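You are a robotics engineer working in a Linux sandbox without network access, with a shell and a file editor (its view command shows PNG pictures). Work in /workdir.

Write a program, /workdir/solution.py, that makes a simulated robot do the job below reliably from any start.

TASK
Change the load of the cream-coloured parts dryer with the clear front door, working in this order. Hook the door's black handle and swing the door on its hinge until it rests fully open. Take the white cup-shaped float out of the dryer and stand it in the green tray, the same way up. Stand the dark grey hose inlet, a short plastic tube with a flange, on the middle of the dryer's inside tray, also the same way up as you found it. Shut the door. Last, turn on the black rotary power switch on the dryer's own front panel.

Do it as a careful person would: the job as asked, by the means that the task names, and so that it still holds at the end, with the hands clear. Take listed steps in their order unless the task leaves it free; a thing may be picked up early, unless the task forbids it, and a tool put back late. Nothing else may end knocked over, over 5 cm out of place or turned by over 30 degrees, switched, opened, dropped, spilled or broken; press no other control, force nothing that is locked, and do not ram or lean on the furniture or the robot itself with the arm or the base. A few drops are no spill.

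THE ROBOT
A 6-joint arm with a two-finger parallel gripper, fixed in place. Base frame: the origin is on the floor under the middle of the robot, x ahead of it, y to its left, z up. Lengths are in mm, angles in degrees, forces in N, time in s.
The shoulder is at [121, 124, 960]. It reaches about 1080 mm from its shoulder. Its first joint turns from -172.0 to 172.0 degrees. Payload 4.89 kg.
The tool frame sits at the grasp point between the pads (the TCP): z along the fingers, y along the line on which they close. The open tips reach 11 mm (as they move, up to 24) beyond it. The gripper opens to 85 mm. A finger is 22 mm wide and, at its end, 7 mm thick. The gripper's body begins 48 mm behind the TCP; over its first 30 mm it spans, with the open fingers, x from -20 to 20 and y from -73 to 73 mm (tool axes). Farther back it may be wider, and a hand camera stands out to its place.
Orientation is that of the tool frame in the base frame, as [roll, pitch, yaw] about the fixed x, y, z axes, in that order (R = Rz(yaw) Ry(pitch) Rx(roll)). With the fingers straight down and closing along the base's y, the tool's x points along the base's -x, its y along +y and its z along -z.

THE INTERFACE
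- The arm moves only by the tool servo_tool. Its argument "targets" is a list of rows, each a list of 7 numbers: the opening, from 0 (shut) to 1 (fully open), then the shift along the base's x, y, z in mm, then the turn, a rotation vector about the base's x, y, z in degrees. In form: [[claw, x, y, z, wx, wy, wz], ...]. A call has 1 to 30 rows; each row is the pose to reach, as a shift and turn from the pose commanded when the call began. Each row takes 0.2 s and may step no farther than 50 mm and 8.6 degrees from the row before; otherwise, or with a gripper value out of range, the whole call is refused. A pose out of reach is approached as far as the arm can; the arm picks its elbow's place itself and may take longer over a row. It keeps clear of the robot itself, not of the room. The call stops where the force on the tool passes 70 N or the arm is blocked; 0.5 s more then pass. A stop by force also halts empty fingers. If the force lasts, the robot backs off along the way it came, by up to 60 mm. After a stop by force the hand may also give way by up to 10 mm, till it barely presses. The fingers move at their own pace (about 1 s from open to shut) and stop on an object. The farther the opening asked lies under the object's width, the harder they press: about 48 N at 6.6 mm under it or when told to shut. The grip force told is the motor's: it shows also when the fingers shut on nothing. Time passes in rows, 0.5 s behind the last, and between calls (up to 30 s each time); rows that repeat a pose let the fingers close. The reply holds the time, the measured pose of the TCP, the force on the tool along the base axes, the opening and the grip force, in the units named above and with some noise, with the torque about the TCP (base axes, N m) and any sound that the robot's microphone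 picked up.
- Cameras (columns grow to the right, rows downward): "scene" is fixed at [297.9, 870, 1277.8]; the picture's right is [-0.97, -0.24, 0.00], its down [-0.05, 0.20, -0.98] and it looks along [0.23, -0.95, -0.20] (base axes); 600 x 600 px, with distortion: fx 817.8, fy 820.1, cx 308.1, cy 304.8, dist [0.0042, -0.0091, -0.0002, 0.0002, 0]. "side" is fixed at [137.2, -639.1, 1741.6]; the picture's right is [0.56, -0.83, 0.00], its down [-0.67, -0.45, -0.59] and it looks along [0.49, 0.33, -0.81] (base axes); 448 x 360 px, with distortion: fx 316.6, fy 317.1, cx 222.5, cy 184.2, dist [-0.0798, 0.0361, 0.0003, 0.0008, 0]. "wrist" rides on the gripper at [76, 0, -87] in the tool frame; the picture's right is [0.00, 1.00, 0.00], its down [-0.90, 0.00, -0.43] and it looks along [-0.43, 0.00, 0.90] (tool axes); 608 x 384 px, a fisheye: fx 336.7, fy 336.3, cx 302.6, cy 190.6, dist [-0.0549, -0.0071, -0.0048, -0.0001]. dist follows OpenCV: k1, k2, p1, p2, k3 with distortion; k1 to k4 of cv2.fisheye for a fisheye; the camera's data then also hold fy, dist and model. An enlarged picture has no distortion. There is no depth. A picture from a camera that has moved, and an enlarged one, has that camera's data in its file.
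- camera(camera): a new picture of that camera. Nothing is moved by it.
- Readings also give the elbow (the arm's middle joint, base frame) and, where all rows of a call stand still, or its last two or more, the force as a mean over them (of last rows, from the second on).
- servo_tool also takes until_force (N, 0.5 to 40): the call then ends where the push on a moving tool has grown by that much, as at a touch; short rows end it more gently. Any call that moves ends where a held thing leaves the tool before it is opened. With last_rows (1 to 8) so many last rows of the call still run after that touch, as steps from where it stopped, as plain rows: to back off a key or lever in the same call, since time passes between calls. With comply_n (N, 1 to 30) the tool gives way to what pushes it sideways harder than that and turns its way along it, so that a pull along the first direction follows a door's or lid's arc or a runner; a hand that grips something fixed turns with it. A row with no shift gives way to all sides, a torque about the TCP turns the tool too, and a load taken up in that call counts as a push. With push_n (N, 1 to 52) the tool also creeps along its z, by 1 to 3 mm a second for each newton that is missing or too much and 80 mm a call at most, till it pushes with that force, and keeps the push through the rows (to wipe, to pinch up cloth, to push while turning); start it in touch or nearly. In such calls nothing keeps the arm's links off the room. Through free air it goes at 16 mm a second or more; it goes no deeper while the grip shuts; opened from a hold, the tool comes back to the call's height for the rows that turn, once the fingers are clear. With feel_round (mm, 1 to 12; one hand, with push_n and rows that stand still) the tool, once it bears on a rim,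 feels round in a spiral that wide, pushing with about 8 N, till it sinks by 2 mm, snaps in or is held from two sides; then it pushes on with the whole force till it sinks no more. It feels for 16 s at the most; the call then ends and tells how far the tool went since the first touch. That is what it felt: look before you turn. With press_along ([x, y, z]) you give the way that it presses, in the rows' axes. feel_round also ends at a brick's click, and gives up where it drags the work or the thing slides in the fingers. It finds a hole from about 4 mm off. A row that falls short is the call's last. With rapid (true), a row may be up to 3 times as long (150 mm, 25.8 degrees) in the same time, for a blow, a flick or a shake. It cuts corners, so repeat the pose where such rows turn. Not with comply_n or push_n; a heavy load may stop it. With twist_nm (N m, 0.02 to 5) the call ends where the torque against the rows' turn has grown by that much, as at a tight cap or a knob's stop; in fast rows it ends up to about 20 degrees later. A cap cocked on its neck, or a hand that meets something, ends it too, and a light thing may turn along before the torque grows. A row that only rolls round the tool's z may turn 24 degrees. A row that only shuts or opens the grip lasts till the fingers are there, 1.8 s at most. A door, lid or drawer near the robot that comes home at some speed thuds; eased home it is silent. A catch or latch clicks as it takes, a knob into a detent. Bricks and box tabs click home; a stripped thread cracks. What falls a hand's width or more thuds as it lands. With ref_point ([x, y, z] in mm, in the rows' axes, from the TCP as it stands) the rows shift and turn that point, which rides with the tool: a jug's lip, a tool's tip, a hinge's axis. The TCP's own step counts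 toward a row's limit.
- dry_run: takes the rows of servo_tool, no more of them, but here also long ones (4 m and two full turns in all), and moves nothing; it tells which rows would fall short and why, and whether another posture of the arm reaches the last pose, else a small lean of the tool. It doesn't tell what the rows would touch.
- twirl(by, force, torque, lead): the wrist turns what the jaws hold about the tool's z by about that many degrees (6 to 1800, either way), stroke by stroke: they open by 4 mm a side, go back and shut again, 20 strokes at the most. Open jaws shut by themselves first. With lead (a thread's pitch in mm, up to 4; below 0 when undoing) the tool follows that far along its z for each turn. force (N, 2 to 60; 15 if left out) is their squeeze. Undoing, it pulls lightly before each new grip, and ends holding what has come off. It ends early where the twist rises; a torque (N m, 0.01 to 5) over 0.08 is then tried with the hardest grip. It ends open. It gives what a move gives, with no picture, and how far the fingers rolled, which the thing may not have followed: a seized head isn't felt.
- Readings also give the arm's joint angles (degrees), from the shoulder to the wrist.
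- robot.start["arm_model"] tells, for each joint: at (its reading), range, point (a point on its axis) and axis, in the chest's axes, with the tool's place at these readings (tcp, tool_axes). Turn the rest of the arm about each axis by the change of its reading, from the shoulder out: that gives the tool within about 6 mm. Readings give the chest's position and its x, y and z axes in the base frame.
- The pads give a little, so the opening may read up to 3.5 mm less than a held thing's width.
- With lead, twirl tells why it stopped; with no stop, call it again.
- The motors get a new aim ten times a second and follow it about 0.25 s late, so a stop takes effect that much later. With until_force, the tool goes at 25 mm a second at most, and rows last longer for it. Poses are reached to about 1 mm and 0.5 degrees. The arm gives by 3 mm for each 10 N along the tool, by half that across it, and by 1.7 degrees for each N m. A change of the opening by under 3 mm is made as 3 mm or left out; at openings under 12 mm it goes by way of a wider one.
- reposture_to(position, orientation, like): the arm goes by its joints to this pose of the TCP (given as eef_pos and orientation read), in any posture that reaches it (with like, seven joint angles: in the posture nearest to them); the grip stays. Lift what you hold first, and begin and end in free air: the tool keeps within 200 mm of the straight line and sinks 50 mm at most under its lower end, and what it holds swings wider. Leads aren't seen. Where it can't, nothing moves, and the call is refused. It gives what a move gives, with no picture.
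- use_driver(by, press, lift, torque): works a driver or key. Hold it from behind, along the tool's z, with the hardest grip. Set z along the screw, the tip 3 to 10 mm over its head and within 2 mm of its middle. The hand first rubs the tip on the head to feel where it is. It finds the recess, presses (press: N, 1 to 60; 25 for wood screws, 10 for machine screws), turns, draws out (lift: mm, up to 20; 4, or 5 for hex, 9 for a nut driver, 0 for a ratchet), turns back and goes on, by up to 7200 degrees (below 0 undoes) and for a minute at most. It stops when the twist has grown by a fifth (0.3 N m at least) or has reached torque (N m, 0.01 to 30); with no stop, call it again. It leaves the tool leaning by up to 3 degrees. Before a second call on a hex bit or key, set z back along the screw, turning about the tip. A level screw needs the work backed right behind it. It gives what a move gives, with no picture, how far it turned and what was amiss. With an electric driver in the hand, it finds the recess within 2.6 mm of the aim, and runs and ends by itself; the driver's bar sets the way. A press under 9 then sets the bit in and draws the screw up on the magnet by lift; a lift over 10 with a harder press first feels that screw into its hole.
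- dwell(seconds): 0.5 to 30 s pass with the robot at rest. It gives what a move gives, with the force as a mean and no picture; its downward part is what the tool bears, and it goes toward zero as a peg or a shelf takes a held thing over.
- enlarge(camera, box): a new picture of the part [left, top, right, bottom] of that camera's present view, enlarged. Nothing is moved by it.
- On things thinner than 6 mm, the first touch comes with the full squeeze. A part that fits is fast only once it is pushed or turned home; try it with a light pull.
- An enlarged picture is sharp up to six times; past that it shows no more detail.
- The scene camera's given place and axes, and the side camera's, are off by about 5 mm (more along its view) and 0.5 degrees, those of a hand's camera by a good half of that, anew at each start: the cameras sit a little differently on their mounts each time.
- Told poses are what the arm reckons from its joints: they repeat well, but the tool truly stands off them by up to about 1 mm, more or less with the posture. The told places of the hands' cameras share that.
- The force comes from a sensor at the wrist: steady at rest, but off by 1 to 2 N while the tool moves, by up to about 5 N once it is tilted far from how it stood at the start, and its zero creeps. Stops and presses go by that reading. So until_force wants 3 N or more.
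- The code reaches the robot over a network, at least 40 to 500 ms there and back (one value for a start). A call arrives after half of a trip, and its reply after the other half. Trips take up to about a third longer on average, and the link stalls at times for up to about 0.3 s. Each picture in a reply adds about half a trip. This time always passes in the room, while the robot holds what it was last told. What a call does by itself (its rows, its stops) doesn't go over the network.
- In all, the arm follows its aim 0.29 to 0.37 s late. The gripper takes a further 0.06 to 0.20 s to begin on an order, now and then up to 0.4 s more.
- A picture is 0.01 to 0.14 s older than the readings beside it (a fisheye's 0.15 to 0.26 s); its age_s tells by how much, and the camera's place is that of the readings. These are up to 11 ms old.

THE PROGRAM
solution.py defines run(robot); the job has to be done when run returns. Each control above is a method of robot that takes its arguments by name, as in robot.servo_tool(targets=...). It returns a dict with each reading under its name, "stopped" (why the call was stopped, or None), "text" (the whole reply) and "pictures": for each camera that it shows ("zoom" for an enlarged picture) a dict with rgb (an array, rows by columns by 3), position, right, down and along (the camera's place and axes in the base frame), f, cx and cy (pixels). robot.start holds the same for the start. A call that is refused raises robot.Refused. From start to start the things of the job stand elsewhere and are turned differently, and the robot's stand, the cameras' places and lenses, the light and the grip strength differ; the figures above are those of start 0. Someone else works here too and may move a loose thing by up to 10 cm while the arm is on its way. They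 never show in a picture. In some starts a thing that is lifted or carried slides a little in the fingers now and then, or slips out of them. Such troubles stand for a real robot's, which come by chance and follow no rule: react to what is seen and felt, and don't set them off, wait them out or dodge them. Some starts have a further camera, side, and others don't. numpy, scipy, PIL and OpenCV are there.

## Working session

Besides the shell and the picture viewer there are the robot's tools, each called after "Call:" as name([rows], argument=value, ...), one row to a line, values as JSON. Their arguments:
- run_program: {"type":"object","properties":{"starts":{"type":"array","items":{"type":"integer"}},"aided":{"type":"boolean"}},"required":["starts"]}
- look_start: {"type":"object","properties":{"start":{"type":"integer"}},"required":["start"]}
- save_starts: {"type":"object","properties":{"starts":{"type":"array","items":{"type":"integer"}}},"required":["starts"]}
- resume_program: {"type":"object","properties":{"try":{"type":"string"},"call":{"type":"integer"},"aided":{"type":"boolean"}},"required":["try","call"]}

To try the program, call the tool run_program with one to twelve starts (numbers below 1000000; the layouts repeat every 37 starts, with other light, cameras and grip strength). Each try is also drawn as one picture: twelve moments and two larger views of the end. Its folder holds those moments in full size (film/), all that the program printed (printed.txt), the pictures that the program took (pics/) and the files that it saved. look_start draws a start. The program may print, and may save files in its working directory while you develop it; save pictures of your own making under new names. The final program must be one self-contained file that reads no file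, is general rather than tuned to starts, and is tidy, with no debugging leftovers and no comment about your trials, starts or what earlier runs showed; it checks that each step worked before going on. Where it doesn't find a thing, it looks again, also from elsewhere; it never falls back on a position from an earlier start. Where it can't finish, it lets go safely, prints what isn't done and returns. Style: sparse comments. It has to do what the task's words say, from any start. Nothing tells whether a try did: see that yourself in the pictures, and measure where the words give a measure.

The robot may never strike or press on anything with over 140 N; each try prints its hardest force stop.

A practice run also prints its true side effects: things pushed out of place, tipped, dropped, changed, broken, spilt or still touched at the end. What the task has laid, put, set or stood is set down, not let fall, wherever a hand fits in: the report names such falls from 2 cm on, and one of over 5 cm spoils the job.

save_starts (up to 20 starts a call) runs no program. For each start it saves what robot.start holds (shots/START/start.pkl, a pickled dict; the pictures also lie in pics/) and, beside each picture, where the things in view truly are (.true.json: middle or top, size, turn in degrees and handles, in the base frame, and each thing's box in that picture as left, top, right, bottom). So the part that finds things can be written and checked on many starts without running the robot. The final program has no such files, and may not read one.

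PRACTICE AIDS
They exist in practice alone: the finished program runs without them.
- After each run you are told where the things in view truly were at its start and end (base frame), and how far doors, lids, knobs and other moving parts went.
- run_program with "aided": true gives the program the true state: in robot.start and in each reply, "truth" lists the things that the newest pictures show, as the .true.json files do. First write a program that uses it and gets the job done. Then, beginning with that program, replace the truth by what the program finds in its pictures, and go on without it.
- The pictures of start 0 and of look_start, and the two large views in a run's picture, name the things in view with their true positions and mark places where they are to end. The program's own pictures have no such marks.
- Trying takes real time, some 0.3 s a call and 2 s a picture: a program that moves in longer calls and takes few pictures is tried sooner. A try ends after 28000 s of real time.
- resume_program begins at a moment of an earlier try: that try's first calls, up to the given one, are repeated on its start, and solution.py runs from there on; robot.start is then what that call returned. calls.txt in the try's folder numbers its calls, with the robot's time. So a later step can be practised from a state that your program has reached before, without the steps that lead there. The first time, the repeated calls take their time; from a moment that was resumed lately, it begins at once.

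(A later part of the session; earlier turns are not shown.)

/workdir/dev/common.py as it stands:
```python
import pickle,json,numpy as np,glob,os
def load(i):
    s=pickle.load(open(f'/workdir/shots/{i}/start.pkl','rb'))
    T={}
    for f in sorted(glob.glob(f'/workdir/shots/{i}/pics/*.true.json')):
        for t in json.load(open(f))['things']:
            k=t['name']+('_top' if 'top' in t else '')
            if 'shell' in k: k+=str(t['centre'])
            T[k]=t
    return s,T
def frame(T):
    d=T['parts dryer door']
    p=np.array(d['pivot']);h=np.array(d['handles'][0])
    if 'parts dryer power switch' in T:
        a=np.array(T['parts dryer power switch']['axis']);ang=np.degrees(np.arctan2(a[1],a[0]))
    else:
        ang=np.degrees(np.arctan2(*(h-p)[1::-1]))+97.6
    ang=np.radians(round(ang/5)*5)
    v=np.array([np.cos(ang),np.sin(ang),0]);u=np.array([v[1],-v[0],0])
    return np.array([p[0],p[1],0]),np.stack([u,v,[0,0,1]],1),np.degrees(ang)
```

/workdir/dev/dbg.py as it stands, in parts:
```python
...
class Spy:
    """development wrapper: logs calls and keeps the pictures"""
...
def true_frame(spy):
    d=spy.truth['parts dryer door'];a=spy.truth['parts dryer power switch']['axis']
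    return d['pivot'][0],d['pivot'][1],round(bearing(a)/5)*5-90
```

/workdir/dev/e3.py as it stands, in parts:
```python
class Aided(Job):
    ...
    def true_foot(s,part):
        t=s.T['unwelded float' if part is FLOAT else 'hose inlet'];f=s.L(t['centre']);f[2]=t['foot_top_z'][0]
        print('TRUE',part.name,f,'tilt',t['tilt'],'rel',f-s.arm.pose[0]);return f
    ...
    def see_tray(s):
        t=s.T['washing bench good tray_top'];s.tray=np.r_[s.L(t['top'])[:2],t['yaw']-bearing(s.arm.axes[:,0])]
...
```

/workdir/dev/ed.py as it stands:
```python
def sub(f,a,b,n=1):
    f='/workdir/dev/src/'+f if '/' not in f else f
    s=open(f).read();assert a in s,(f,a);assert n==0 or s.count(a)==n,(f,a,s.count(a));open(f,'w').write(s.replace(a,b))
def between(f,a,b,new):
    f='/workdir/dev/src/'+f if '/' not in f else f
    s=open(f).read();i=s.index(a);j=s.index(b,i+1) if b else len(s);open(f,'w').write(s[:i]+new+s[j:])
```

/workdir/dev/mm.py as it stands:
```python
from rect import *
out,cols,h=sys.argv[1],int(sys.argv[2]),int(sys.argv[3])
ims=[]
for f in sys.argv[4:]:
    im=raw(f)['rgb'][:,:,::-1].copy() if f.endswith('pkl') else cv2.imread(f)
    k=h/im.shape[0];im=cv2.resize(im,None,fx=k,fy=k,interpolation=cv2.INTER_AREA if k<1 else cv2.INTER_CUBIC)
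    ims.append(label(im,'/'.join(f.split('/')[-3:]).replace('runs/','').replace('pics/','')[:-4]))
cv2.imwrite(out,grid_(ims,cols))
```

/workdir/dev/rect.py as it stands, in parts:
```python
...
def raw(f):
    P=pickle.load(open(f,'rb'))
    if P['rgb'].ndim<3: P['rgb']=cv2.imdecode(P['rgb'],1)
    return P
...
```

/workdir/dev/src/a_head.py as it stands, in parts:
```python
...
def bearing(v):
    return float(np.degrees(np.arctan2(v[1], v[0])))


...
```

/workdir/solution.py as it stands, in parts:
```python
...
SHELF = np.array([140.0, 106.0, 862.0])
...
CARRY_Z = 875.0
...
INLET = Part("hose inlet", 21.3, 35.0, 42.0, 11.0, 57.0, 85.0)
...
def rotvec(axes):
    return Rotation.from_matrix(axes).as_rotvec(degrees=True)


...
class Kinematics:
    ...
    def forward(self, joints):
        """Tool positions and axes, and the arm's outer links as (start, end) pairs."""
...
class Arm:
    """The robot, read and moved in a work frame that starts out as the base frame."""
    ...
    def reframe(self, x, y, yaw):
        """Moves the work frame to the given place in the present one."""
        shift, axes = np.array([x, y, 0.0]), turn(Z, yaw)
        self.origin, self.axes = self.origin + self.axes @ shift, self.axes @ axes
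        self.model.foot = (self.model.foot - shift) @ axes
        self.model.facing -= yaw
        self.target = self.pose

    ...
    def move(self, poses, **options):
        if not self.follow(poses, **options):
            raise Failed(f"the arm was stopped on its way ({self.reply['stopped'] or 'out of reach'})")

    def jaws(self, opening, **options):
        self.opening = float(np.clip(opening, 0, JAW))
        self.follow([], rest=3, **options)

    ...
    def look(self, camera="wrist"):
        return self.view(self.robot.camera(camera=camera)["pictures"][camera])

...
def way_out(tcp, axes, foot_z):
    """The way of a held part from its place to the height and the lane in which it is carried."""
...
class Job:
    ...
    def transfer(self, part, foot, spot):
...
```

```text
truly, at the start (base frame, mm): parts dryer door middle [718.0, -371.0, 968.0], turned to 0.0 degrees (shut 0.0, open 110.0); unwelded float middle [815.0, -445.0, 888.0], turned -177.0 degrees; washing bench good tray top [447.0, -407.0, 808.0], turned 34.0 degrees; hose inlet middle [345.0, -552.0, 821.0], turned 141.0 degrees; parts dryer tray top [792.0, -438.0, 862.0], turned -135.0 degrees; parts dryer power switch middle [587.0, -496.0, 936.0], turned to 0.0 degrees (shut 0.0, open 90.0); parts dryer start button middle [537.0, -553.0, 936.0], slid to -0.0 (shut 0.0, open 4.0); washing bench good tray middle [447.0, -407.0, 825.0], turned 34.0 degrees; wet washed fan shell middle [549.0, -215.0, 809.0], turned -133.0 degrees; wet washed fan shell middle [623.0, -141.0, 809.0], turned -133.0 degrees
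truly, at the end (base frame, mm): parts dryer door middle [750.0, -136.0, 968.0], turned to 110.0 degrees (shut 0.0, open 110.0); unwelded float middle [446.0, -406.0, 834.0], turned 160.0 degrees; washing bench good tray top [447.0, -407.0, 808.0], turned 34.0 degrees; hose inlet middle [793.0, -438.0, 883.0], turned 133.0 degrees; parts dryer tray top [792.0, -438.0, 862.0], turned -135.0 degrees; parts dryer power switch middle [587.0, -496.0, 936.0], turned to 0.0 degrees (shut 0.0, open 90.0); wet washed fan shell middle [549.0, -215.0, 809.0], turned -133.0 degrees; washing bench good tray middle [447.0, -407.0, 825.0], turned 34.0 degrees; wet washed fan shell middle [623.0, -141.0, 809.0], turned -133.0 degrees; ultrasonic bath start button middle [905.0, -185.0, 864.0], slid to -0.0 (shut 0.0, open 4.0); parts dryer fan middle [909.0, -555.0, 970.0], turned to 0.0 degrees (shut 0.0, open 360.0); ultrasonic bath power switch middle [955.0, -128.0, 864.0], turned to -0.0 degrees (shut 0.0, open 90.0)
truly, parts that move: parts dryer door turns from 0 (shut) to 110 (open) degrees: 0 at the start, 0 to 110 on the way, 110 at the end; parts dryer power switch turns from 0 (shut) to 90 (open) degrees: 0 at the start, 0 to 0 on the way, 0 at the end; parts dryer start button slides from 0 (shut) to 4 (open) mm: -0 at the start, -0 to -0 on the way, -0 at the end; parts dryer fan turns from 0 (shut) to 360 (open) degrees: 0 at the start, 0 to 0 on the way, 0 at the end; ultrasonic bath start button slides from 0 (shut) to 4 (open) mm: -0 at the start, -0 to -0 on the way, -0 at the end; ultrasonic bath power switch turns from 0 (shut) to 90 (open) degrees: -0 at the start, -0 to -0 on the way, -0 at the end; washing bench left drawer slides from 0 (shut) to 360 (open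) mm: 0 at the start, 0 to 0 on the way, 0 at the end; washing bench right drawer slides from 0 (shut) to 360 (open) mm: 0 at the start, 0 to 0 on the way, 0 at the end

start 32: the program ran to its end; ended at 95 s after 46 calls; force stops 0; side effects: inlet tipped; inlet on the floor; inlet was dropped, not set down; picture: runs/008_start32/film.png
truly, at the start (base frame, mm): parts dryer door middle [720.0, -55.0, 968.0], turned to 0.0 degrees (shut 0.0, open 110.0); unwelded float middle [844.0, -59.0, 888.0], turned -109.0 degrees; washing bench good tray top [482.0, -578.0, 808.0], turned 77.0 degrees; hose inlet middle [438.0, -775.0, 821.0], turned 177.0 degrees; parts dryer tray top [820.0, -50.0, 862.0], turned -90.0 degrees; parts dryer power switch middle [716.0, -236.0, 936.0], turned to 0.0 degrees (shut 0.0, open 90.0); ultrasonic bath start button middle [721.0, 208.0, 864.0], slid to -0.0 (shut 0.0, open 4.0); ultrasonic bath power switch middle [716.0, 284.0, 864.0], turned to -0.0 degrees (shut 0.0, open 90.0); oily fan shell middle [490.0, 344.0, 809.0], turned -88.0 degrees; oily fan shell middle [490.0, 449.0, 809.0], turned -88.0 degrees; washing bench left drawer middle [607.0, 270.0, 672.0], slid to 0.0 (shut 0.0, open 360.0)
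truly, at the end (base frame, mm): parts dryer door middle [576.0, 134.0, 968.0], turned to 110.0 degrees (shut 0.0, open 110.0); unwelded float middle [482.0, -578.0, 834.0], turned -115.0 degrees; washing bench good tray top [482.0, -578.0, 808.0], turned 77.0 degrees; hose inlet middle [439.0, -1126.0, 25.0], turned 96.0 degrees; parts dryer tray top [820.0, -50.0, 862.0], turned -90.0 degrees; parts dryer power switch middle [716.0, -236.0, 936.0], turned to 0.0 degrees (shut 0.0, open 90.0); wet washed fan shell middle [490.0, -358.0, 809.0], turned -88.0 degrees; washing bench good tray middle [482.0, -578.0, 825.0], turned 77.0 degrees; parts dryer start button middle [720.0, -312.0, 936.0], slid to -0.0 (shut 0.0, open 4.0); wet washed fan shell middle [490.0, -253.0, 809.0], turned -88.0 degrees
truly, parts that move: parts dryer door turns from 0 (shut) to 110 (open) degrees: 0 at the start, 0 to 110 on the way, 110 at the end; parts dryer power switch turns from 0 (shut) to 90 (open) degrees: 0 at the start, 0 to 0 on the way, 0 at the end; ultrasonic bath start button slides from 0 (shut) to 4 (open) mm: -0 at the start, -0 to -0 on the way, -0 at the end; ultrasonic bath power switch turns from 0 (shut) to 90 (open) degrees: -0 at the start, -0 to -0 on the way, -0 at the end; washing bench left drawer slides from 0 (shut) to 360 (open) mm: 0 at the start, 0 to 0 on the way, 0 at the end; parts dryer start button slides from 0 (shut) to 4 (open) mm: -0 at the start, -0 to -0 on the way, -0 at the end; parts dryer fan turns from 0 (shut) to 360 (open) degrees: 0 at the start, 0 to 0 on the way, 0 at the end; washing bench right drawer slides from 0 (shut) to 360 (open) mm: 0 at the start, 0 to 0 on the way, 0 at the end
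```

```bash
cd /workdir; for s in 3 6 7 32; do echo == $s; grep -B12 -A6 "^LOST" runs/008_start$s/printed.txt | grep -v camera | sed -E 's/ F \[.*\] M \[[^]]*\]//; s/ q \[[^]]*\]//' | cut -c1-130; done; grep -c MOVED runs/008*/printed.txt; for s in 8 9 10; do echo == $s; grep servo runs/008_start$s/printed.txt | tail -n 2 | cut -c1-400; done
```

```text
== 3
#38 servo 18  t 101.2 [ 520.4 -259.9 1099.4] w 85.1 0.1  
TRUE hose inlet [ 499.2 -123.   800. ] tilt 0 rel [ -21.2  136.9 -299.4]
#40 servo 30  t 109.0 [ 491.5 -156.3  942. ] w 85.1 0.2  
#41 servo 9  t 111.8 [ 448.  -123.4  907.5] w 85.1 0.0  
TRUE hose inlet [ 499.2 -123.   800. ] tilt 0 rel [  51.3    0.4 -107.5]
#43 servo 19 {'until_force': 6} t 117.2 [ 493.  -122.8  831.5] w 85.1 0.2  
TRUE hose inlet [ 499.2 -123.   800. ] tilt 0 rel [  6.2  -0.3 -31.5]
#45 servo 3  t 120.1 [ 492.9 -122.8  831.5] w 56.8 22.0  
#46 servo 7  t 122.3 [ 492.6 -123.3  906.8] w 51.5 0.0 stopped in row 7: the held thing left the tool; the commanded pose is now t
LOST load
#48 dwell 0 {'seconds': 1.5} t 125.3 [ 492.6 -123.2  906.7] w 51.5 0.0  
TRUE hose inlet [ 499.2 -123.   800. ] tilt 0 rel [   6.6    0.3 -106.8]
#50 servo 1  t 127.1 [ 492.6 -123.3  926.8] w 51.5 0.1  
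#51 servo 30  t 134.1 [ 535.8 -236.  1050.7] w 85.1 0.1  
== 6
TRUE hose inlet [ 709.9 -104.7  800. ] tilt 0 rel [   9.    50.4 -107.3]
#39 servo 19 {'until_force': 6} t 97.9 [ 708.8 -111.9  831.8] w 85.2 0.1  
TRUE hose inlet [ 709.9 -104.7  800. ] tilt 0 rel [  1.1   7.2 -31.8]
#41 servo 3  t 100.0 [ 708.7 -112.1  831.8] w 58.8 33.7  
#42 servo 7  t 102.2 [ 708.5 -110.7  906. ] w 58.8 33.7  
TRUE hose inlet [ 709.9 -103.2  874. ] tilt 0 rel [  1.5   7.4 -32. ]
#44 servo 23  t 107.8 [208.  -79.8 906.6] w 58.8 34.2  
TRUE hose inlet [205.8 -72.8 875. ] tilt 0 rel [ -2.3   6.9 -31.6]
#46 servo 13  t 109.7 [181.9  -9.1 906.7] w 51.2 0.1 stopped in row 6: the held thing left the tool; the commanded pose is now the
LOST load
#48 dwell 0 {'seconds': 1.5} t 111.9 [182.   -8.8 906.5] w 51.2 0.0  
TRUE hose inlet [201.5 -36.1 800. ] tilt 0 rel [  19.7  -27.  -106.7]
#50 servo 4  t 113.7 [181.8 -80.  927. ] w 51.2 0.0  
#51 servo 17  t 118.0 [ 519.9 -260.  1099.5] w 85.2 0.1  
== 7
TRUE hose inlet [ 771.5 -283.5  800. ] tilt 0 rel [ 251.1  -23.1 -299.7]
#35 servo 10  t 88.6 [ 732.6 -316.1  906.8] w 85.1 0.1  
TRUE hose inlet [ 771.5 -283.5  800. ] tilt 0 rel [  38.9   32.5 -106.8]
#37 servo 19 {'until_force': 6} t 93.8 [ 766.2 -286.9  832. ] w 85.1 0.0  
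TRUE hose inlet [ 771.5 -283.5  800. ] tilt 0 rel [  5.3   3.3 -32. ]
#39 servo 3  t 97.0 [ 766. -287.  832.] w 56.8 21.5  
#40 servo 7  t 99.3 [ 766.6 -287.7  906.1] w 56.8 21.8  
TRUE hose inlet [ 771.5 -283.5  874. ] tilt 0 rel [  4.8   4.1 -32.1]
#42 servo 30  t 106.4 [176.1 -87.5 907.1] w 49.5 0.0 stopped in row 30: the held thing left the tool; the commanded pose is now th
LOST load
#44 dwell 0 {'seconds': 1.5} t 109.2 [176.1 -87.4 907.2] w 49.5 0.2  
TRUE hose inlet [223.4 -97.6 800. ] tilt 0 rel [  47.3  -10.1 -107.1]
#46 servo 1  t 110.8 [176.2 -87.4 927. ] w 49.5 0.1  
#47 servo 14  t 114.7 [ 519.7 -260.  1100.6] w 85.1 0.1  
== 32
TRUE float [ 668. -232.  808.] tilt 0 rel [   9.7   54.5 -105.8]
#33 servo 8  t 74.9 [ 519.5 -260.9 1100.6] w 85.2 0.0  
TRUE hose inlet [ 865. -276.  800.] tilt 0 rel [ 345.5  -15.1 -300.6]
#35 servo 14  t 78.8 [ 847.9 -322.7  906.7] w 85.2 0.1  
TRUE hose inlet [ 865. -276.  800.] tilt 0 rel [  17.1   46.7 -106.7]
#37 servo 19 {'until_force': 6} t 83.5 [ 863.3 -282.8  830.9] w 85.2 0.0  
TRUE hose inlet [ 865. -276.  800.] tilt 0 rel [  1.7   6.8 -30.9]
#39 servo 3  t 85.5 [ 863.2 -282.8  831.2] w 58.3 40.3  
#40 servo 7  t 87.9 [ 862.4 -281.7  907. ] w 50.5 0.1 stopped in row 7: the held thing left the tool; the commanded pose is now th
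LOST load
#42 dwell 0 {'seconds': 1.5} t 90.1 [ 862.4 -281.8  906.9] w 51.5 0.0  {'heard': 'thud, thud'}
TRUE hose inlet [1216. -275.  -25.] tilt 106 rel [ 353.6    6.7 -932. ]
#44 servo 1  t 91.2 [ 862.4 -281.8  927.2] w 51.5 0.1  
#45 servo 15  t 94.9 [ 520.  -260.1 1099.8] w 85.2 0.0  
runs/008_start10/printed.txt:0
runs/008_start11/printed.txt:0
runs/008_start12/printed.txt:1
runs/008_start13/printed.txt:0
runs/008_start3/printed.txt:1
runs/008_start32/printed.txt:0
runs/008_start4/printed.txt:0
runs/008_start5/printed.txt:1
runs/008_start6/printed.txt:0
runs/008_start7/printed.txt:0
runs/008_start8/printed.txt:0
runs/008_start9/printed.txt:0
== 8
#10 servo 3  t 28.1 [-129.5 -244.1  963.8] F [-0.4  0.7  1.2] M [-0.11, 0.03, -0.06] w 28.4 0.1 q [54, 49, 50, 89, 125, 107]  
#11 servo 8  t 30.6 [-174.7 -282.1  963.6] F [-0.4  1.   1.5] M [-0.17, 0.05, -0.1] w 28.4 0.1 q [58, 54, 41, 82, 124, 112]  
== 9
#35 servo 13  t 99.0 [ 519.5 -260.  1099.3] F [-2.4  0.8  0.5] M [-0.19, -0.32, -0.18] w 85.2 0.1 q [-105, -12, 114, 115, 68, 123]  
#37 servo 13  t 102.0 [ 700.  -188.6 1005.5] F [-2.4  1.1  1.1] M [-0.32, -0.28, -0.25] w 85.2 0.0 q [-112, 15, 108, 144, 57, 126]  {'out of reach, approached as far as the arm can': "row 9 (row 9: the arm would meet the robot's body; short by 7.0 mm and 1.0 degrees)"}
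== 10
#35 servo 9  t 92.6 [ 520.4 -260.5 1100.6] F [-1.1  1.3 -0.6] M [-0.13, -0.16, -0.09] w 85.2 0.0 q [-96, -22, 121, 116, 71, 132]  
#37 servo 7  t 94.7 [ 534.1 -272.1  991.7] F [-0.4  2.4  0.6] M [-0.31, -0.1, 0.08] w 85.2 0.1 q [-106, -12, 128, 115, 59, 98]  {'out of reach, approached as far as the arm can': "row 4 (row 4: the arm would meet the robot's body; short by 14.0 mm and 3.0 degrees)"}
```

```bash
cd /workdir; python - <<'E'
import re,glob
for f in sorted(glob.glob('runs/00[568]*/printed.txt')):
    out=[];hold=False
    for l in open(f):
        m=re.search(r' t ([\d.]+) .* w ([\d.]+) ([\d.]+) q',l)
        if m: t,w,g=map(float,m.groups());hold=g>3 and w>30
        if m and hold: out.append(f'{w:.0f}/{g:.0f}')
        if m and 'left the tool' in l: out.append('LEFT')
        m=re.search(r'TRUE (\w).*tilt (\d+) rel \[(.*)\]',l)
        if m and hold: out.append(f'{m[1]}({float(m[3].split()[2]):.0f},{m[2]})')
    print(f[5:16],' '.join(out))
E
```

```text
005_start32 57/24 57/24 f(-36,1) LEFT
006_start1/ 58/20 58/20 f(-36,1) 58/20 f(-36,1) 58/20 58/20 59/35 59/34 h(-31,0) 59/35 h(-31,0) 59/35 h(-32,0) 59/34 59/35 59/22 LEFT
006_start2/ 58/22 58/22 f(-36,1) 57/20 f(-36,1) 57/20 57/20 62/37 62/37 h(-32,0) 62/37 h(-32,0) 62/37 h(-31,0) 62/37 62/37 62/36 62/24 h(-59,104) LEFT
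006_start26 57/28 57/28 f(-37,1) 57/28 f(-37,0) 57/28 57/28 53/48 51/48 h(-40,3) 50/48 50/48 h(-39,3) 50/48 h(-40,3) 50/48 50/48
006_start3/ 57/22 56/18 f(-36,0) 56/18 f(-36,0) 56/18 56/19 57/45 57/45 h(-31,0) 55/44 h(-37,2) LEFT
008_start10 57/26 57/27 f(-35,0) 57/26 f(-34,0) 57/26 57/26
008_start11 56/24 56/23 f(-34,0) 56/23 f(-34,0) 56/23 56/23 57/24 57/24 h(-32,0) 57/24 h(-32,0) 57/24 h(-32,0) 57/24 57/24
008_start12 58/23 58/23 f(-35,0) 58/23 f(-35,0) 58/23 58/23 57/22 57/22 h(-33,1) 57/22 57/23 h(-33,0) 57/22 h(-32,0) 57/22 57/22
008_start13 58/24 58/22 f(-35,0) 58/22 f(-35,0) 58/22 58/22 57/20 57/20 h(-32,1) 57/21 h(-32,0) 57/20 h(-32,0) 57/20 53/29
008_start3/ 57/22 57/22 f(-37,1) 56/19 f(-37,0) 56/20 56/20 57/22 LEFT
008_start32 57/24 56/22 f(-37,1) 56/22 f(-43,1) 56/22 56/21 58/40 LEFT
008_start4/ 58/22 58/21 f(-36,1) 58/22 f(-36,0) 58/21 58/21 57/17 57/17 h(-31,1) 57/18 h(-32,0) 57/18 h(-32,0) 57/18 57/17
008_start5/ 58/26 58/27 f(-35,0) 58/26 f(-36,1) 58/27 58/27 58/34 58/34 h(-32,1) 58/34 h(-32,0) 58/34 h(-32,0) 58/34 58/33
008_start6/ 58/26 58/26 f(-36,1) 58/26 f(-36,0) 58/26 58/26 59/34 59/34 h(-32,0) 59/34 h(-32,0) LEFT
008_start7/ 57/21 57/22 f(-34,1) 57/20 f(-35,1) 57/21 57/20 57/22 57/22 h(-32,0) LEFT
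008_start8/ 
008_start9/ 58/47 58/46 f(-34,1) 58/46 f(-35,0) 58/47 58/46
```

View /workdir/runs/008_start10/film.png

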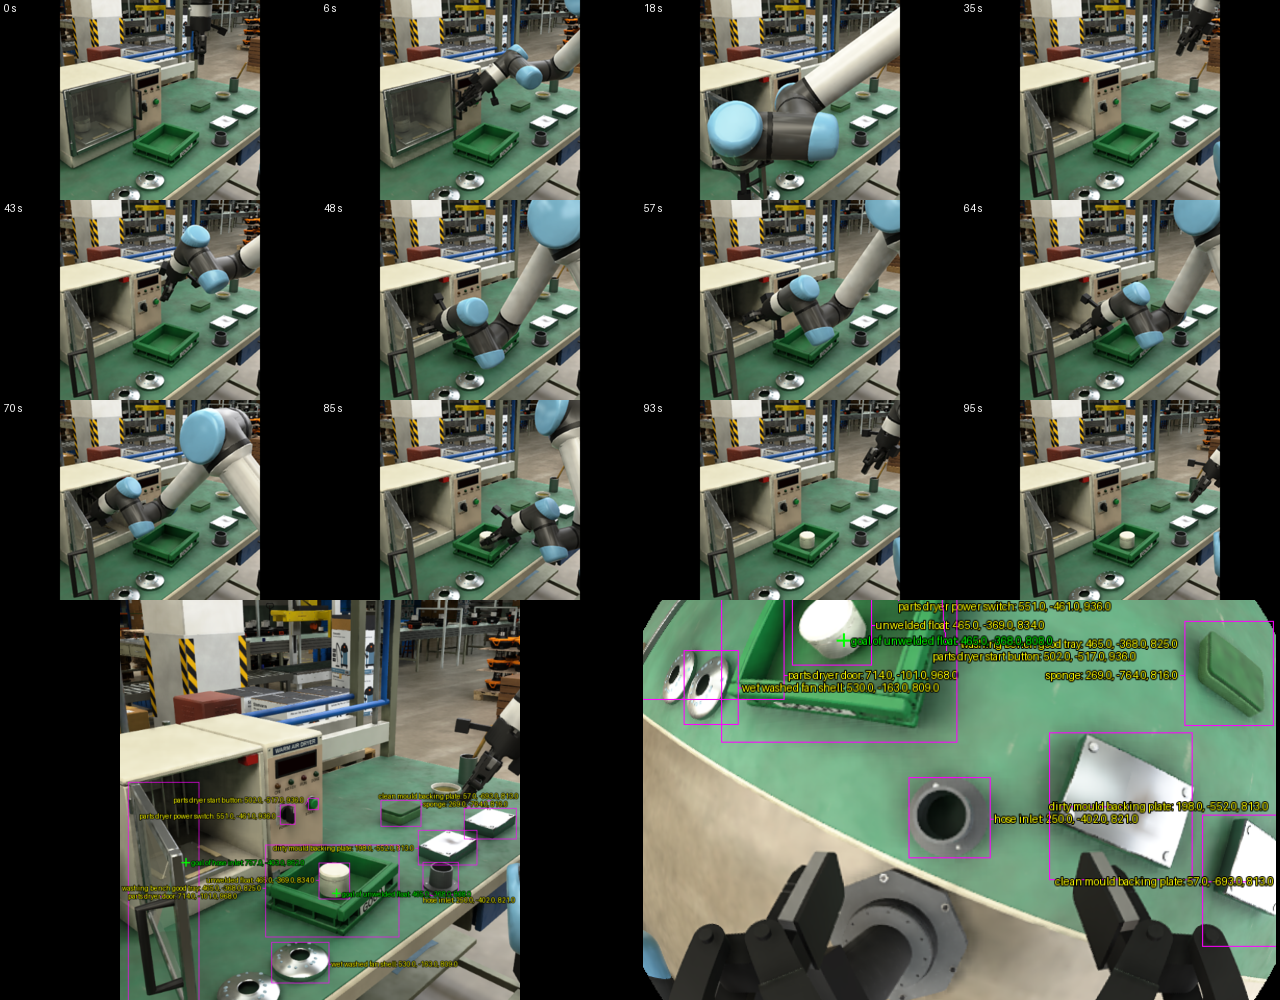

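```bash
cd /workdir/dev; cat > e4.py <<'E'
def run(robot):
    try: run_(robot)
    finally: print(" "*2500)
def run_(robot):
    arm=Arm(robot);m=arm.model;q0=arm.joints
    print(q0,m.foot,m.offset,m.link,m.hand,m.low,m.high)
    p0,r0=arm.pose
    def dry(*qs):
        Q=np.concatenate([np.linspace(a,b,30//len(qs)+1)[1:] for a,b in zip((q0,)+qs,qs)])
        P,R,_=m.forward(Q)
        r=robot.dry_run(targets=[[1.,*map(float,p-p0),*map(float,rotvec(r@r0.T))] for p,r in zip(P,R)])
        import re
        k=re.search(r'row (\d+)',r['text'])
        print(np.array(qs[-1]).round(),'->',Q[int(k[1])-1].round() if k else '',r['text'][:150].replace('\n',' '))
    b=np.array([-106,-12,128,115,59,98.])
    dry(b+(b-q0)*.5)
    for base in (q0,(q0+b)/2):
      for j,ds in enumerate(((-50,),(-20,20),(25,),(-40,40),(-50,),(-100,40))):
        for d in ds:
            q=base.copy();q[j]+=d;dry(base,q)
E
cat src/*.py dbg.py e4.py > ../solution.py
```

```text
(no output)
```

Call:
resume_program(try="008_start10", call=35)

```text
start 10: the program ran to its end; ended at 94 s after 19 calls; force stops 0; side effects: none; picture: runs/009_start10/film.png
truly, at the start (base frame, mm): parts dryer door middle [683.0, -335.0, 968.0], turned to 0.0 degrees (shut 0.0, open 110.0); unwelded float middle [789.0, -412.0, 888.0], turned -70.0 degrees; washing bench good tray top [465.0, -368.0, 808.0], turned -125.0 degrees; hose inlet middle [250.0, -402.0, 821.0], turned 178.0 degrees; parts dryer tray top [757.0, -403.0, 862.0], turned -135.0 degrees; parts dryer power switch middle [551.0, -461.0, 936.0], turned to 0.0 degrees (shut 0.0, open 90.0); parts dryer start button middle [502.0, -517.0, 936.0], slid to -0.0 (shut 0.0, open 4.0); washing bench good tray middle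 [465.0, -368.0, 825.0], turned -125.0 degrees; dirty mould backing plate middle [198.0, -552.0, 813.0], turned -135.0 degrees
truly, at the end (base frame, mm): parts dryer door middle [714.0, -101.0, 968.0], turned to 110.0 degrees (shut 0.0, open 110.0); unwelded float middle [465.0, -369.0, 834.0], turned -76.0 degrees; washing bench good tray top [465.0, -368.0, 808.0], turned -125.0 degrees; hose inlet middle [250.0, -402.0, 821.0], turned 178.0 degrees; parts dryer tray top [757.0, -403.0, 862.0], turned -135.0 degrees; parts dryer power switch middle [551.0, -461.0, 936.0], turned to 0.0 degrees (shut 0.0, open 90.0); dirty mould backing plate middle [198.0, -552.0, 813.0], turned -135.0 degrees; parts dryer start button middle [502.0, -517.0, 936.0], slid to -0.0 (shut 0.0, open 4.0); washing bench good tray middle [465.0, -368.0, 825.0], turned -125.0 degrees; clean mould backing plate middle [57.0, -693.0, 813.0], turned -135.0 degrees
truly, parts that move: parts dryer door turns from 0 (shut) to 110 (open) degrees: 0 at the start, 0 to 110 on the way, 110 at the end; parts dryer power switch turns from 0 (shut) to 90 (open) degrees: 0 at the start, 0 to 0 on the way, 0 at the end; parts dryer start button slides from 0 (shut) to 4 (open) mm: -0 at the start, -0 to -0 on the way, -0 at the end; parts dryer fan turns from 0 (shut) to 360 (open) degrees: 0 at the start, 0 to 0 on the way, 0 at the end; ultrasonic bath start button slides from 0 (shut) to 4 (open) mm: -0 at the start, -0 to -0 on the way, -0 at the end; ultrasonic bath power switch turns from 0 (shut) to 90 (open) degrees: -0 at the start, -0 to -0 on the way, -0 at the end; washing bench left drawer slides from 0 (shut) to 360 (open) mm: 0 at the start, 0 to 0 on the way, 0 at the end
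```

```bash
cd /workdir; cat $(ls -d runs/* | tail -1)/printed.txt | cut -c1-260
```

```text
[-96.3 -21.5 120.9 116.   70.9 131.6] [ 59.9  -0.1 960. ] 133.97019999999995 100.09046 242.1058599999998 [-170.  -95.    2.  -66. -170. -175.] [170. 112. 155. 273. 170. 175.]
[-111.   -7.  132.  114.   53.   81.] -> [-106.  -12.  128.  115.   58.   96.] would fall short: row 21, 22, 23, 24, 25, 26, 27, 28, 29, 30 (row 21: the arm would meet the robot's body; short by 5.0 mm and 1.0 degrees; no clear p
[-146.  -22.  121.  116.   71.  132.] -> [-110.  -22.  121.  116.   71.  132.] would fall short: row 19, 20, 21, 22, 23, 24, 25, 26, 27, 28, 29, 30 (row 19: the arm would meet the robot's body; short by 18.0 mm and 2.0 degrees; n
[-96. -42. 121. 116.  71. 132.] ->  every row is in reach
[-96.  -2. 121. 116.  71. 132.] ->  every row is in reach
[-96. -22. 146. 116.  71. 132.] ->  every row is in reach
[-96. -22. 121.  76.  71. 132.] ->  every row is in reach
[-96. -22. 121. 156.  71. 132.] ->  every row is in reach
[-96. -22. 121. 116.  21. 132.] ->  every row is in reach
[-96. -22. 121. 116.  71.  32.] ->  every row is in reach
[-96. -22. 121. 116.  71. 172.] ->  every row is in reach
[-151.  -17.  124.  116.   65.  115.] -> [-108.  -17.  124.  116.   65.  115.] would fall short: row 17, 18, 19, 20, 21, 22, 23, 24, 25, 26, 27, 28, 29, 30 (row 17: the arm would meet the robot's body; short by 13.0 mm and 2.0 de
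[-101.  -37.  124.  116.   65.  115.] ->  every row is in reach
[-101.    3.  124.  116.   65.  115.] ->  every row is in reach
[-101.  -17.  149.  116.   65.  115.] ->  every row is in reach
[-101.  -17.  124.   76.   65.  115.] ->  every row is in reach
[-101.  -17.  124.  156.   65.  115.] ->  every row is in reach
[-101.  -17.  124.  116.   15.  115.] ->  every row is in reach
[-101.  -17.  124.  116.   65.   15.] ->  every row is in reach
[-101.  -17.  124.  116.   65.  155.] ->  every row is in reach
                                                                                                                                                                                                                                                                    
```

```bash
cd /workdir/dev; python - <<'E'
from ed import *
between('/workdir/dev/e4.py','    b=np.array([-106',None,'''    for rest in ((-22,121,116,71,132),(0,125,150,71,132),(15,108,144,57,126),(35,115,200,70,100),(45,80,150,70,100),(30,140,210,70,100),(10,70,90,90,100)):
        for end in (-150,150):
            dry(np.r_[-90,rest],np.r_[end,rest])
''')
sub('/workdir/dev/e4.py',"r['text'][:150].replace('\\n',' ')","r['text'].split('(')[-1][:90]")
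E
cat src/*.py dbg.py e4.py > ../solution.py; python - <<'E'
import sys;sys.path.insert(0,'/workdir/dev')
from common import *
for i in (9,10,3,7):
    s,T=load(i);print(i,[(k,np.round(p['position'])) for k,p in s['pictures'].items()])
E
```

```text
9 [('scene', array([ 720.,  278., 1652.])), ('wrist', array([ -11., -449., 1284.])), ('side', array([-686., -454., 1241.]))]
10 [('scene', array([ 515.,  559., 1341.])), ('wrist', array([ 270., -441., 1217.])), ('side', array([1075.,  589., 1703.]))]
3 [('scene', array([ 490.,  583., 1334.])), ('wrist', array([ 276., -313., 1288.])), ('side', array([ 466.,  115., 1819.]))]
7 [('scene', array([ 730., -788., 1260.])), ('wrist', array([ 493.,  199., 1185.])), ('side', array([  175., -1468.,  1518.]))]
```

Call:
resume_program(try="008_start10", call=35)

```text
start 10: the program ran to its end; ended at 94 s after 14 calls; force stops 0; side effects: none; picture: runs/010_start10/film.png
truly, at the start (base frame, mm): parts dryer door middle [683.0, -335.0, 968.0], turned to 0.0 degrees (shut 0.0, open 110.0); unwelded float middle [789.0, -412.0, 888.0], turned -70.0 degrees; washing bench good tray top [465.0, -368.0, 808.0], turned -125.0 degrees; hose inlet middle [250.0, -402.0, 821.0], turned 178.0 degrees; parts dryer tray top [757.0, -403.0, 862.0], turned -135.0 degrees; parts dryer power switch middle [551.0, -461.0, 936.0], turned to 0.0 degrees (shut 0.0, open 90.0); parts dryer start button middle [502.0, -517.0, 936.0], slid to -0.0 (shut 0.0, open 4.0); washing bench good tray middle [465.0, -368.0, 825.0], turned -125.0 degrees; dirty mould backing plate middle [198.0, -552.0, 813.0], turned -135.0 degrees
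truly, at the end (base frame, mm): parts dryer door middle [714.0, -101.0, 968.0], turned to 110.0 degrees (shut 0.0, open 110.0); unwelded float middle [465.0, -369.0, 834.0], turned -76.0 degrees; washing bench good tray top [465.0, -368.0, 808.0], turned -125.0 degrees; hose inlet middle [250.0, -402.0, 821.0], turned 178.0 degrees; parts dryer tray top [757.0, -403.0, 862.0], turned -135.0 degrees; parts dryer power switch middle [551.0, -461.0, 936.0], turned to 0.0 degrees (shut 0.0, open 90.0); dirty mould backing plate middle [198.0, -552.0, 813.0], turned -135.0 degrees; parts dryer start button middle [502.0, -517.0, 936.0], slid to -0.0 (shut 0.0, open 4.0); washing bench good tray middle [465.0, -368.0, 825.0], turned -125.0 degrees; clean mould backing plate middle [57.0, -693.0, 813.0], turned -135.0 degrees
truly, parts that move: parts dryer door turns from 0 (shut) to 110 (open) degrees: 0 at the start, 0 to 110 on the way, 110 at the end; parts dryer power switch turns from 0 (shut) to 90 (open) degrees: 0 at the start, 0 to 0 on the way, 0 at the end; parts dryer start button slides from 0 (shut) to 4 (open) mm: -0 at the start, -0 to -0 on the way, -0 at the end
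```

```bash
cd /workdir; cat $(ls -d runs/* | tail -1)/printed.txt | cut -c1-160
```

```text
[-96.3 -21.5 120.9 116.   70.9 131.6] [ 59.9  -0.1 960. ] 133.97019999999995 100.09046 242.1058599999998 [-170.  -95.    2.  -66. -170. -175.] [170. 112. 155. 2
[-150  -22  121  116   71  132] -> [-110.  -22.  121.  116.   71.  132.] row 20: the arm would meet the robot's body; short by 19.0 mm and 3.0 degrees; no clear
[150 -22 121 116  71 132] -> [ 38. -22. 121. 116.  71. 132.] row 23: the arm would meet the robot's body; short by 30.0 mm and 4.0 degrees; another pos
[-150    0  125  150   71  132] -> [-114.    0.  125.  150.   71.  132.] row 21: the arm would meet the robot's body; short by 22.0 mm and 2.0 degrees; no clear
[150   0 125 150  71 132] -> [ 86.   0. 125. 150.  71. 132.] 1 is at the shoulder); short by 138.0 mm and 307.0 degrees; no clear posture reaches the l
[-150   15  108  144   57  126] -> [-114.   15.  108.  144.   57.  126.] row 21: the arm would meet the robot's body; short by 26.0 mm and 2.0 degrees; no clear
[150  15 108 144  57 126] -> [ 86.  15. 108. 144.  57. 126.] 1 is at the shoulder); short by 163.0 mm and 303.0 degrees; no clear posture reaches the l
[-150   35  115  200   70  100] -> [-114.   35.  115.  200.   70.  100.] row 21: the arm would meet the robot's body; short by 6.0 mm and 1.0 degrees; no clear 
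[150  35 115 200  70 100] -> [ 70.  35. 115. 200.  70. 100.] 1 is at the shoulder); short by 158.0 mm and 274.0 degrees; no clear posture reaches the l
[-150   45   80  150   70  100] -> [-122.   45.   80.  150.   70.  100.] row 23: the arm would meet the robot's body; short by 18.0 mm and 1.0 degrees; no clear
[150  45  80 150  70 100] -> [ 70.  45.  80. 150.  70. 100.] 1 is at the shoulder); short by 187.0 mm and 276.0 degrees; no clear posture reaches the l
[-150   30  140  210   70  100] -> [-110.   30.  140.  210.   70.  100.] row 20: the arm would meet the robot's body; short by 8.0 mm and 1.0 degrees; no clear 
[150  30 140 210  70 100] -> [ 70.  30. 140. 210.  70. 100.] 1 is at the shoulder); short by 125.0 mm and 280.0 degrees; no clear posture reaches the l
[-150   10   70   90   90  100] -> [-118.   10.   70.   90.   90.  100.] row 22: the arm would meet the robot's body; short by 39.0 mm and 4.0 degrees; no clear
[150  10  70  90  90 100] -> [ 70.  10.  70.  90.  90. 100.] 1 is at the shoulder); short by 138.0 mm and 276.0 degrees; no clear posture reaches the l
                                                                                                                                                                
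```

```bash
cd /workdir/dev; R=../runs/008_start32; ls $R $R/film | tr '\n' ' '; grep -A3 "^#39" $R/printed.txt | cut -c1-500; python - <<'E'
from rect import *
for f in ('p038_wrist','p041_wrist','p043_scene'):
    P=raw('/workdir/runs/008_start32/'+f+'.pkl');o,A=P['frame']
    print([( (np.array(t['centre'])-o)@A,t['tilt'],t['yaw']-bearing(A[:,0])) for t in P['truth'] if t['name']=='hose inlet'])
E
python mm.py v.jpg 3 330 $R/p038_wrist.pkl $R/p041_wrist.pkl $R/p043_scene.pkl
```

```text
../runs/008_start32: calls.txt film film.png p002_wrist.pkl p012_wrist.pkl p015_wrist.pkl p017_wrist.pkl p020_wrist.pkl p022_wrist.pkl p025_wrist.pkl p027_wrist.pkl p032_wrist.pkl p034_wrist.pkl p036_wrist.pkl p038_wrist.pkl p041_wrist.pkl p043_scene.pkl p046_wrist.pkl pics printed.txt solution.py  ../runs/008_start32/film: 00_0s.png 01_7s.png 02_19s.png 03_36s.png 04_42s.png 05_51s.png 06_58s.png 07_64s.png 08_70s.png 09_86s.png 10_90s.png 11_95s.png #39 servo 3  t 85.5 [ 863.2 -282.8  831.2] F [ 0.4 -0.2 -0. ] M [0.07, -0.0, 0.08] w 58.3 40.3 q [-85, 54, 78, 158, 48, 126]  
#40 servo 7  t 87.9 [ 862.4 -281.7  907. ] F [ 0.6 -0.4 -1.1] M [0.16, -0.01, 0.1] w 50.5 0.1 q [-84, 48, 77, 150, 48, 125] stopped in row 7: the held thing left the tool; the commanded pose is now the measured one {'stopped in row 7': 'the held thing left the tool; the commanded pose is now the measured one'}
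LOST load
#41 camera {'camera': 'wrist'}
[(array([ 865., -276.,  821.]), 0, 267.0)]
[(array([ 879., -370.,  664.]), 132, 87.99999999999999)]
[(array([1216., -275.,   25.]), 106, 186.0)]
```

View /workdir/dev/v.jpg

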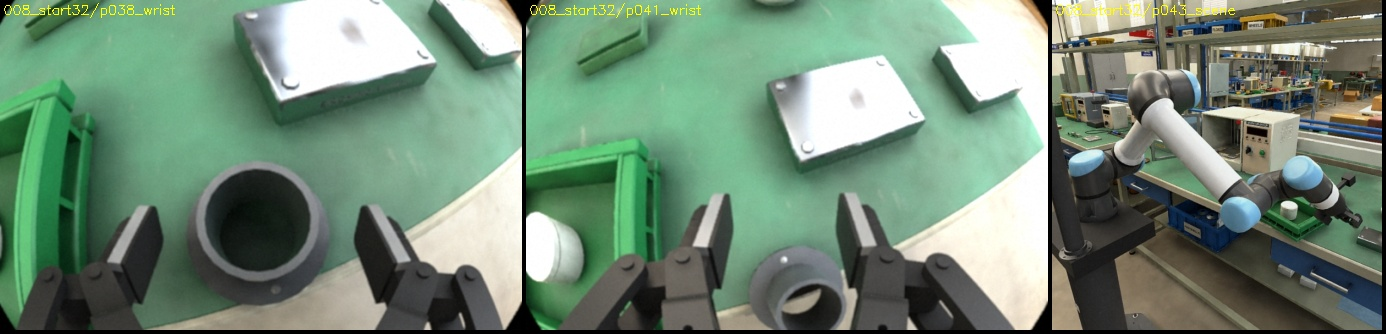

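```bash
cd /workdir/dev; python - <<'E'
s=open('e3.py').read()
s=s[:s.index('def run(robot)')]+'''
ASK=45
def run(robot):
    try: run_(robot)
    finally: print(" "*2500)
def run_(robot):
    robot=Spy(robot);j=Aided(robot);arm=robot.arm=j.arm
    if not {'parts dryer door','parts dryer power switch','washing bench good tray_top'}<=set(robot.truth): arm.look('scene')
    arm.reframe(*true_frame(robot));j.door=110;j.see_tray()
    take=j.take;first=[1];jaws=arm.jaws
    arm.jaws=lambda o,**k: jaws(ASK if o==51 else o,**k)
    def t(part,foot,spot):
        if not first: return take(part,foot,spot)
        first.pop();arm.jaws(51);return (*arm.pose,foot)
    j.take=t
    for _ in range(4):
        try: j.transfer(INLET,j.true_foot(INLET),SHELF);break
        except Lost:
            print('LOST');arm.look();j.true_foot(INLET);robot.dwell(seconds=1.5);arm.look('scene');f=j.true_foot(INLET)
            if robot.truth['hose inlet']['tilt']>5: break
            arm.move(way_out(*arm.pose,CARRY_Z-20)[1:])
'''
open('e4.py','w').write(s)
E
cat src/*.py dbg.py e4.py > ../solution.py; cat > holds.py <<'E'
import re,glob,sys
for f in sorted(sum((glob.glob('/workdir/runs/'+a+'*/printed.txt') for a in sys.argv[1:]),[])):
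    out=[];hold=False;lost=0
    for l in open(f):
        m=re.search(r' t ([\d.]+) \[(.*?)\] .* w ([\d.]+) ([\d.]+) q',l)
        if m: t,w,g=float(m[1]),float(m[3]),float(m[4]);hold=g>3 and w>30
        if m and hold: out.append(f'{w:.0f}/{g:.0f}')
        if m and 'left the tool' in l: out.append('LEFT@'+','.join('%.0f'%float(a) for a in m[2].split()));lost=2
        m=re.search(r'TRUE (\w).*\[(.*)\] tilt (\d+) rel \[(.*)\]',l)
        if m and hold: out.append(f'{m[1]}({float(m[4].split()[2]):.0f},{m[3]})')
        elif m and lost: lost-=1;out.append('['+','.join('%.0f'%float(a) for a in m[2].split())+f' t{m[3]}]')
    print(f.split('/')[-2],' '.join(out))
E
```

```text
(no output)
```

Call:
resume_program(try="008_start3", call=44, aided=true)

```text
start 3: the program ran to its end; ended at 178 s after 33 calls; force stops 0; side effects: none; picture: runs/011_start3/film.png
truly, at the start (base frame, mm): parts dryer door middle [718.0, -300.0, 968.0], turned to 0.0 degrees (shut 0.0, open 110.0); unwelded float middle [774.0, -375.0, 888.0], turned -118.0 degrees; washing bench good tray top [450.0, -252.0, 808.0], turned 24.0 degrees; hose inlet middle [376.0, -460.0, 821.0], turned -106.0 degrees; parts dryer tray top [792.0, -368.0, 862.0], turned -135.0 degrees; parts dryer power switch middle [587.0, -425.0, 936.0], turned to 0.0 degrees (shut 0.0, open 90.0); parts dryer start button middle [537.0, -482.0, 936.0], slid to -0.0 (shut 0.0, open 4.0); washing bench good tray middle [450.0, -252.0, 825.0], turned 24.0 degrees; dirty mould backing plate middle [247.0, -502.0, 813.0], turned -135.0 degrees
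truly, at the end (base frame, mm): parts dryer door middle [750.0, -65.0, 968.0], turned to 110.0 degrees (shut 0.0, open 110.0); unwelded float middle [450.0, -252.0, 834.0], turned -147.0 degrees; washing bench good tray top [450.0, -252.0, 808.0], turned 24.0 degrees; hose inlet middle [793.0, -368.0, 883.0], turned -21.0 degrees; parts dryer tray top [792.0, -368.0, 862.0], turned -135.0 degrees; parts dryer power switch middle [587.0, -425.0, 936.0], turned to 0.0 degrees (shut 0.0, open 90.0); wet washed fan shell middle [579.0, -114.0, 809.0], turned -133.0 degrees; wet washed fan shell middle [653.0, -40.0, 809.0], turned -133.0 degrees; ultrasonic bath start button middle [905.0, -114.0, 864.0], slid to -0.0 (shut 0.0, open 4.0); washing bench good tray middle [450.0, -252.0, 825.0], turned 24.0 degrees; parts dryer start button middle [537.0, -482.0, 936.0], slid to -0.0 (shut 0.0, open 4.0); parts dryer fan middle [909.0, -484.0, 970.0], turned to 0.0 degrees (shut 0.0, open 360.0); ultrasonic bath power switch middle [955.0, -58.0, 864.0], turned to -0.0 degrees (shut 0.0, open 90.0); washing bench left drawer middle [868.0, 9.0, 672.0], slid to 0.0 (shut 0.0, open 360.0); oily fan shell middle [837.0, 144.0, 809.0], turned -133.0 degrees
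truly, parts that move: parts dryer door turns from 0 (shut) to 110 (open) degrees: 0 at the start, 0 to 110 on the way, 110 at the end; parts dryer power switch turns from 0 (shut) to 90 (open) degrees: 0 at the start, 0 to 0 on the way, 0 at the end; parts dryer start button slides from 0 (shut) to 4 (open) mm: -0 at the start, -0 to -0 on the way, -0 at the end; parts dryer fan turns from 0 (shut) to 360 (open) degrees: 0 at the start, 0 to 0 on the way, 0 at the end; ultrasonic bath start button slides from 0 (shut) to 4 (open) mm: -0 at the start, -0 to -0 on the way, -0 at the end; ultrasonic bath power switch turns from 0 (shut) to 90 (open) degrees: -0 at the start, -0 to -0 on the way, -0 at the end; washing bench left drawer slides from 0 (shut) to 360 (open) mm: 0 at the start, 0 to 0 on the way, 0 at the end; washing bench right drawer slides from 0 (shut) to 360 (open) mm: 0 at the start, 0 to 0 on the way, 0 at the end
```

Call:
resume_program(try="008_start32", call=38, aided=true)

```text
start 32: the program ran to its end; ended at 123 s after 24 calls; force stops 0; side effects: none; picture: runs/012_start32/film.png
truly, at the start (base frame, mm): parts dryer door middle [720.0, -55.0, 968.0], turned to 0.0 degrees (shut 0.0, open 110.0); unwelded float middle [844.0, -59.0, 888.0], turned -109.0 degrees; washing bench good tray top [482.0, -578.0, 808.0], turned 77.0 degrees; hose inlet middle [438.0, -775.0, 821.0], turned 177.0 degrees; parts dryer tray top [820.0, -50.0, 862.0], turned -90.0 degrees; parts dryer power switch middle [716.0, -236.0, 936.0], turned to 0.0 degrees (shut 0.0, open 90.0); ultrasonic bath start button middle [721.0, 208.0, 864.0], slid to -0.0 (shut 0.0, open 4.0); ultrasonic bath power switch middle [716.0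, 284.0, 864.0], turned to -0.0 degrees (shut 0.0, open 90.0); oily fan shell middle [490.0, 344.0, 809.0], turned -88.0 degrees; oily fan shell middle [490.0, 449.0, 809.0], turned -88.0 degrees; washing bench left drawer middle [607.0, 270.0, 672.0], slid to 0.0 (shut 0.0, open 360.0)
truly, at the end (base frame, mm): parts dryer door middle [576.0, 134.0, 968.0], turned to 110.0 degrees (shut 0.0, open 110.0); unwelded float middle [482.0, -578.0, 834.0], turned -115.0 degrees; washing bench good tray top [482.0, -578.0, 808.0], turned 77.0 degrees; hose inlet middle [821.0, -51.0, 883.0], turned -165.0 degrees; parts dryer tray top [820.0, -50.0, 862.0], turned -90.0 degrees; parts dryer power switch middle [716.0, -236.0, 936.0], turned to 0.0 degrees (shut 0.0, open 90.0); ultrasonic bath start button middle [721.0, 208.0, 864.0], slid to -0.0 (shut 0.0, open 4.0); parts dryer start button middle [720.0, -312.0, 936.0], slid to -0.0 (shut 0.0, open 4.0); wet washed fan shell middle [490.0, -253.0, 809.0], turned -88.0 degrees; parts dryer fan middle [985.0, -50.0, 970.0], turned to 0.0 degrees (shut 0.0, open 360.0); ultrasonic bath power switch middle [716.0, 284.0, 864.0], turned to -0.0 degrees (shut 0.0, open 90.0); wet washed fan shell middle [490.0, -358.0, 809.0], turned -88.0 degrees; washing bench left drawer middle [607.0, 270.0, 672.0], slid to 0.0 (shut 0.0, open 360.0); oily fan shell middle [490.0, 344.0, 809.0], turned -88.0 degrees
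truly, parts that move: parts dryer door turns from 0 (shut) to 110 (open) degrees: 0 at the start, 0 to 110 on the way, 110 at the end; parts dryer power switch turns from 0 (shut) to 90 (open) degrees: 0 at the start, 0 to 0 on the way, 0 at the end; ultrasonic bath start button slides from 0 (shut) to 4 (open) mm: -0 at the start, -0 to -0 on the way, -0 at the end; ultrasonic bath power switch turns from 0 (shut) to 90 (open) degrees: -0 at the start, -0 to -0 on the way, -0 at the end; washing bench left drawer slides from 0 (shut) to 360 (open) mm: 0 at the start, 0 to 0 on the way, 0 at the end; parts dryer start button slides from 0 (shut) to 4 (open) mm: -0 at the start, -0 to -0 on the way, -0 at the end; washing bench right drawer slides from 0 (shut) to 360 (open) mm: 0 at the start, 0 to 0 on the way, 0 at the end; parts dryer fan turns from 0 (shut) to 360 (open) degrees: 0 at the start, 0 to 0 on the way, 0 at the end
```

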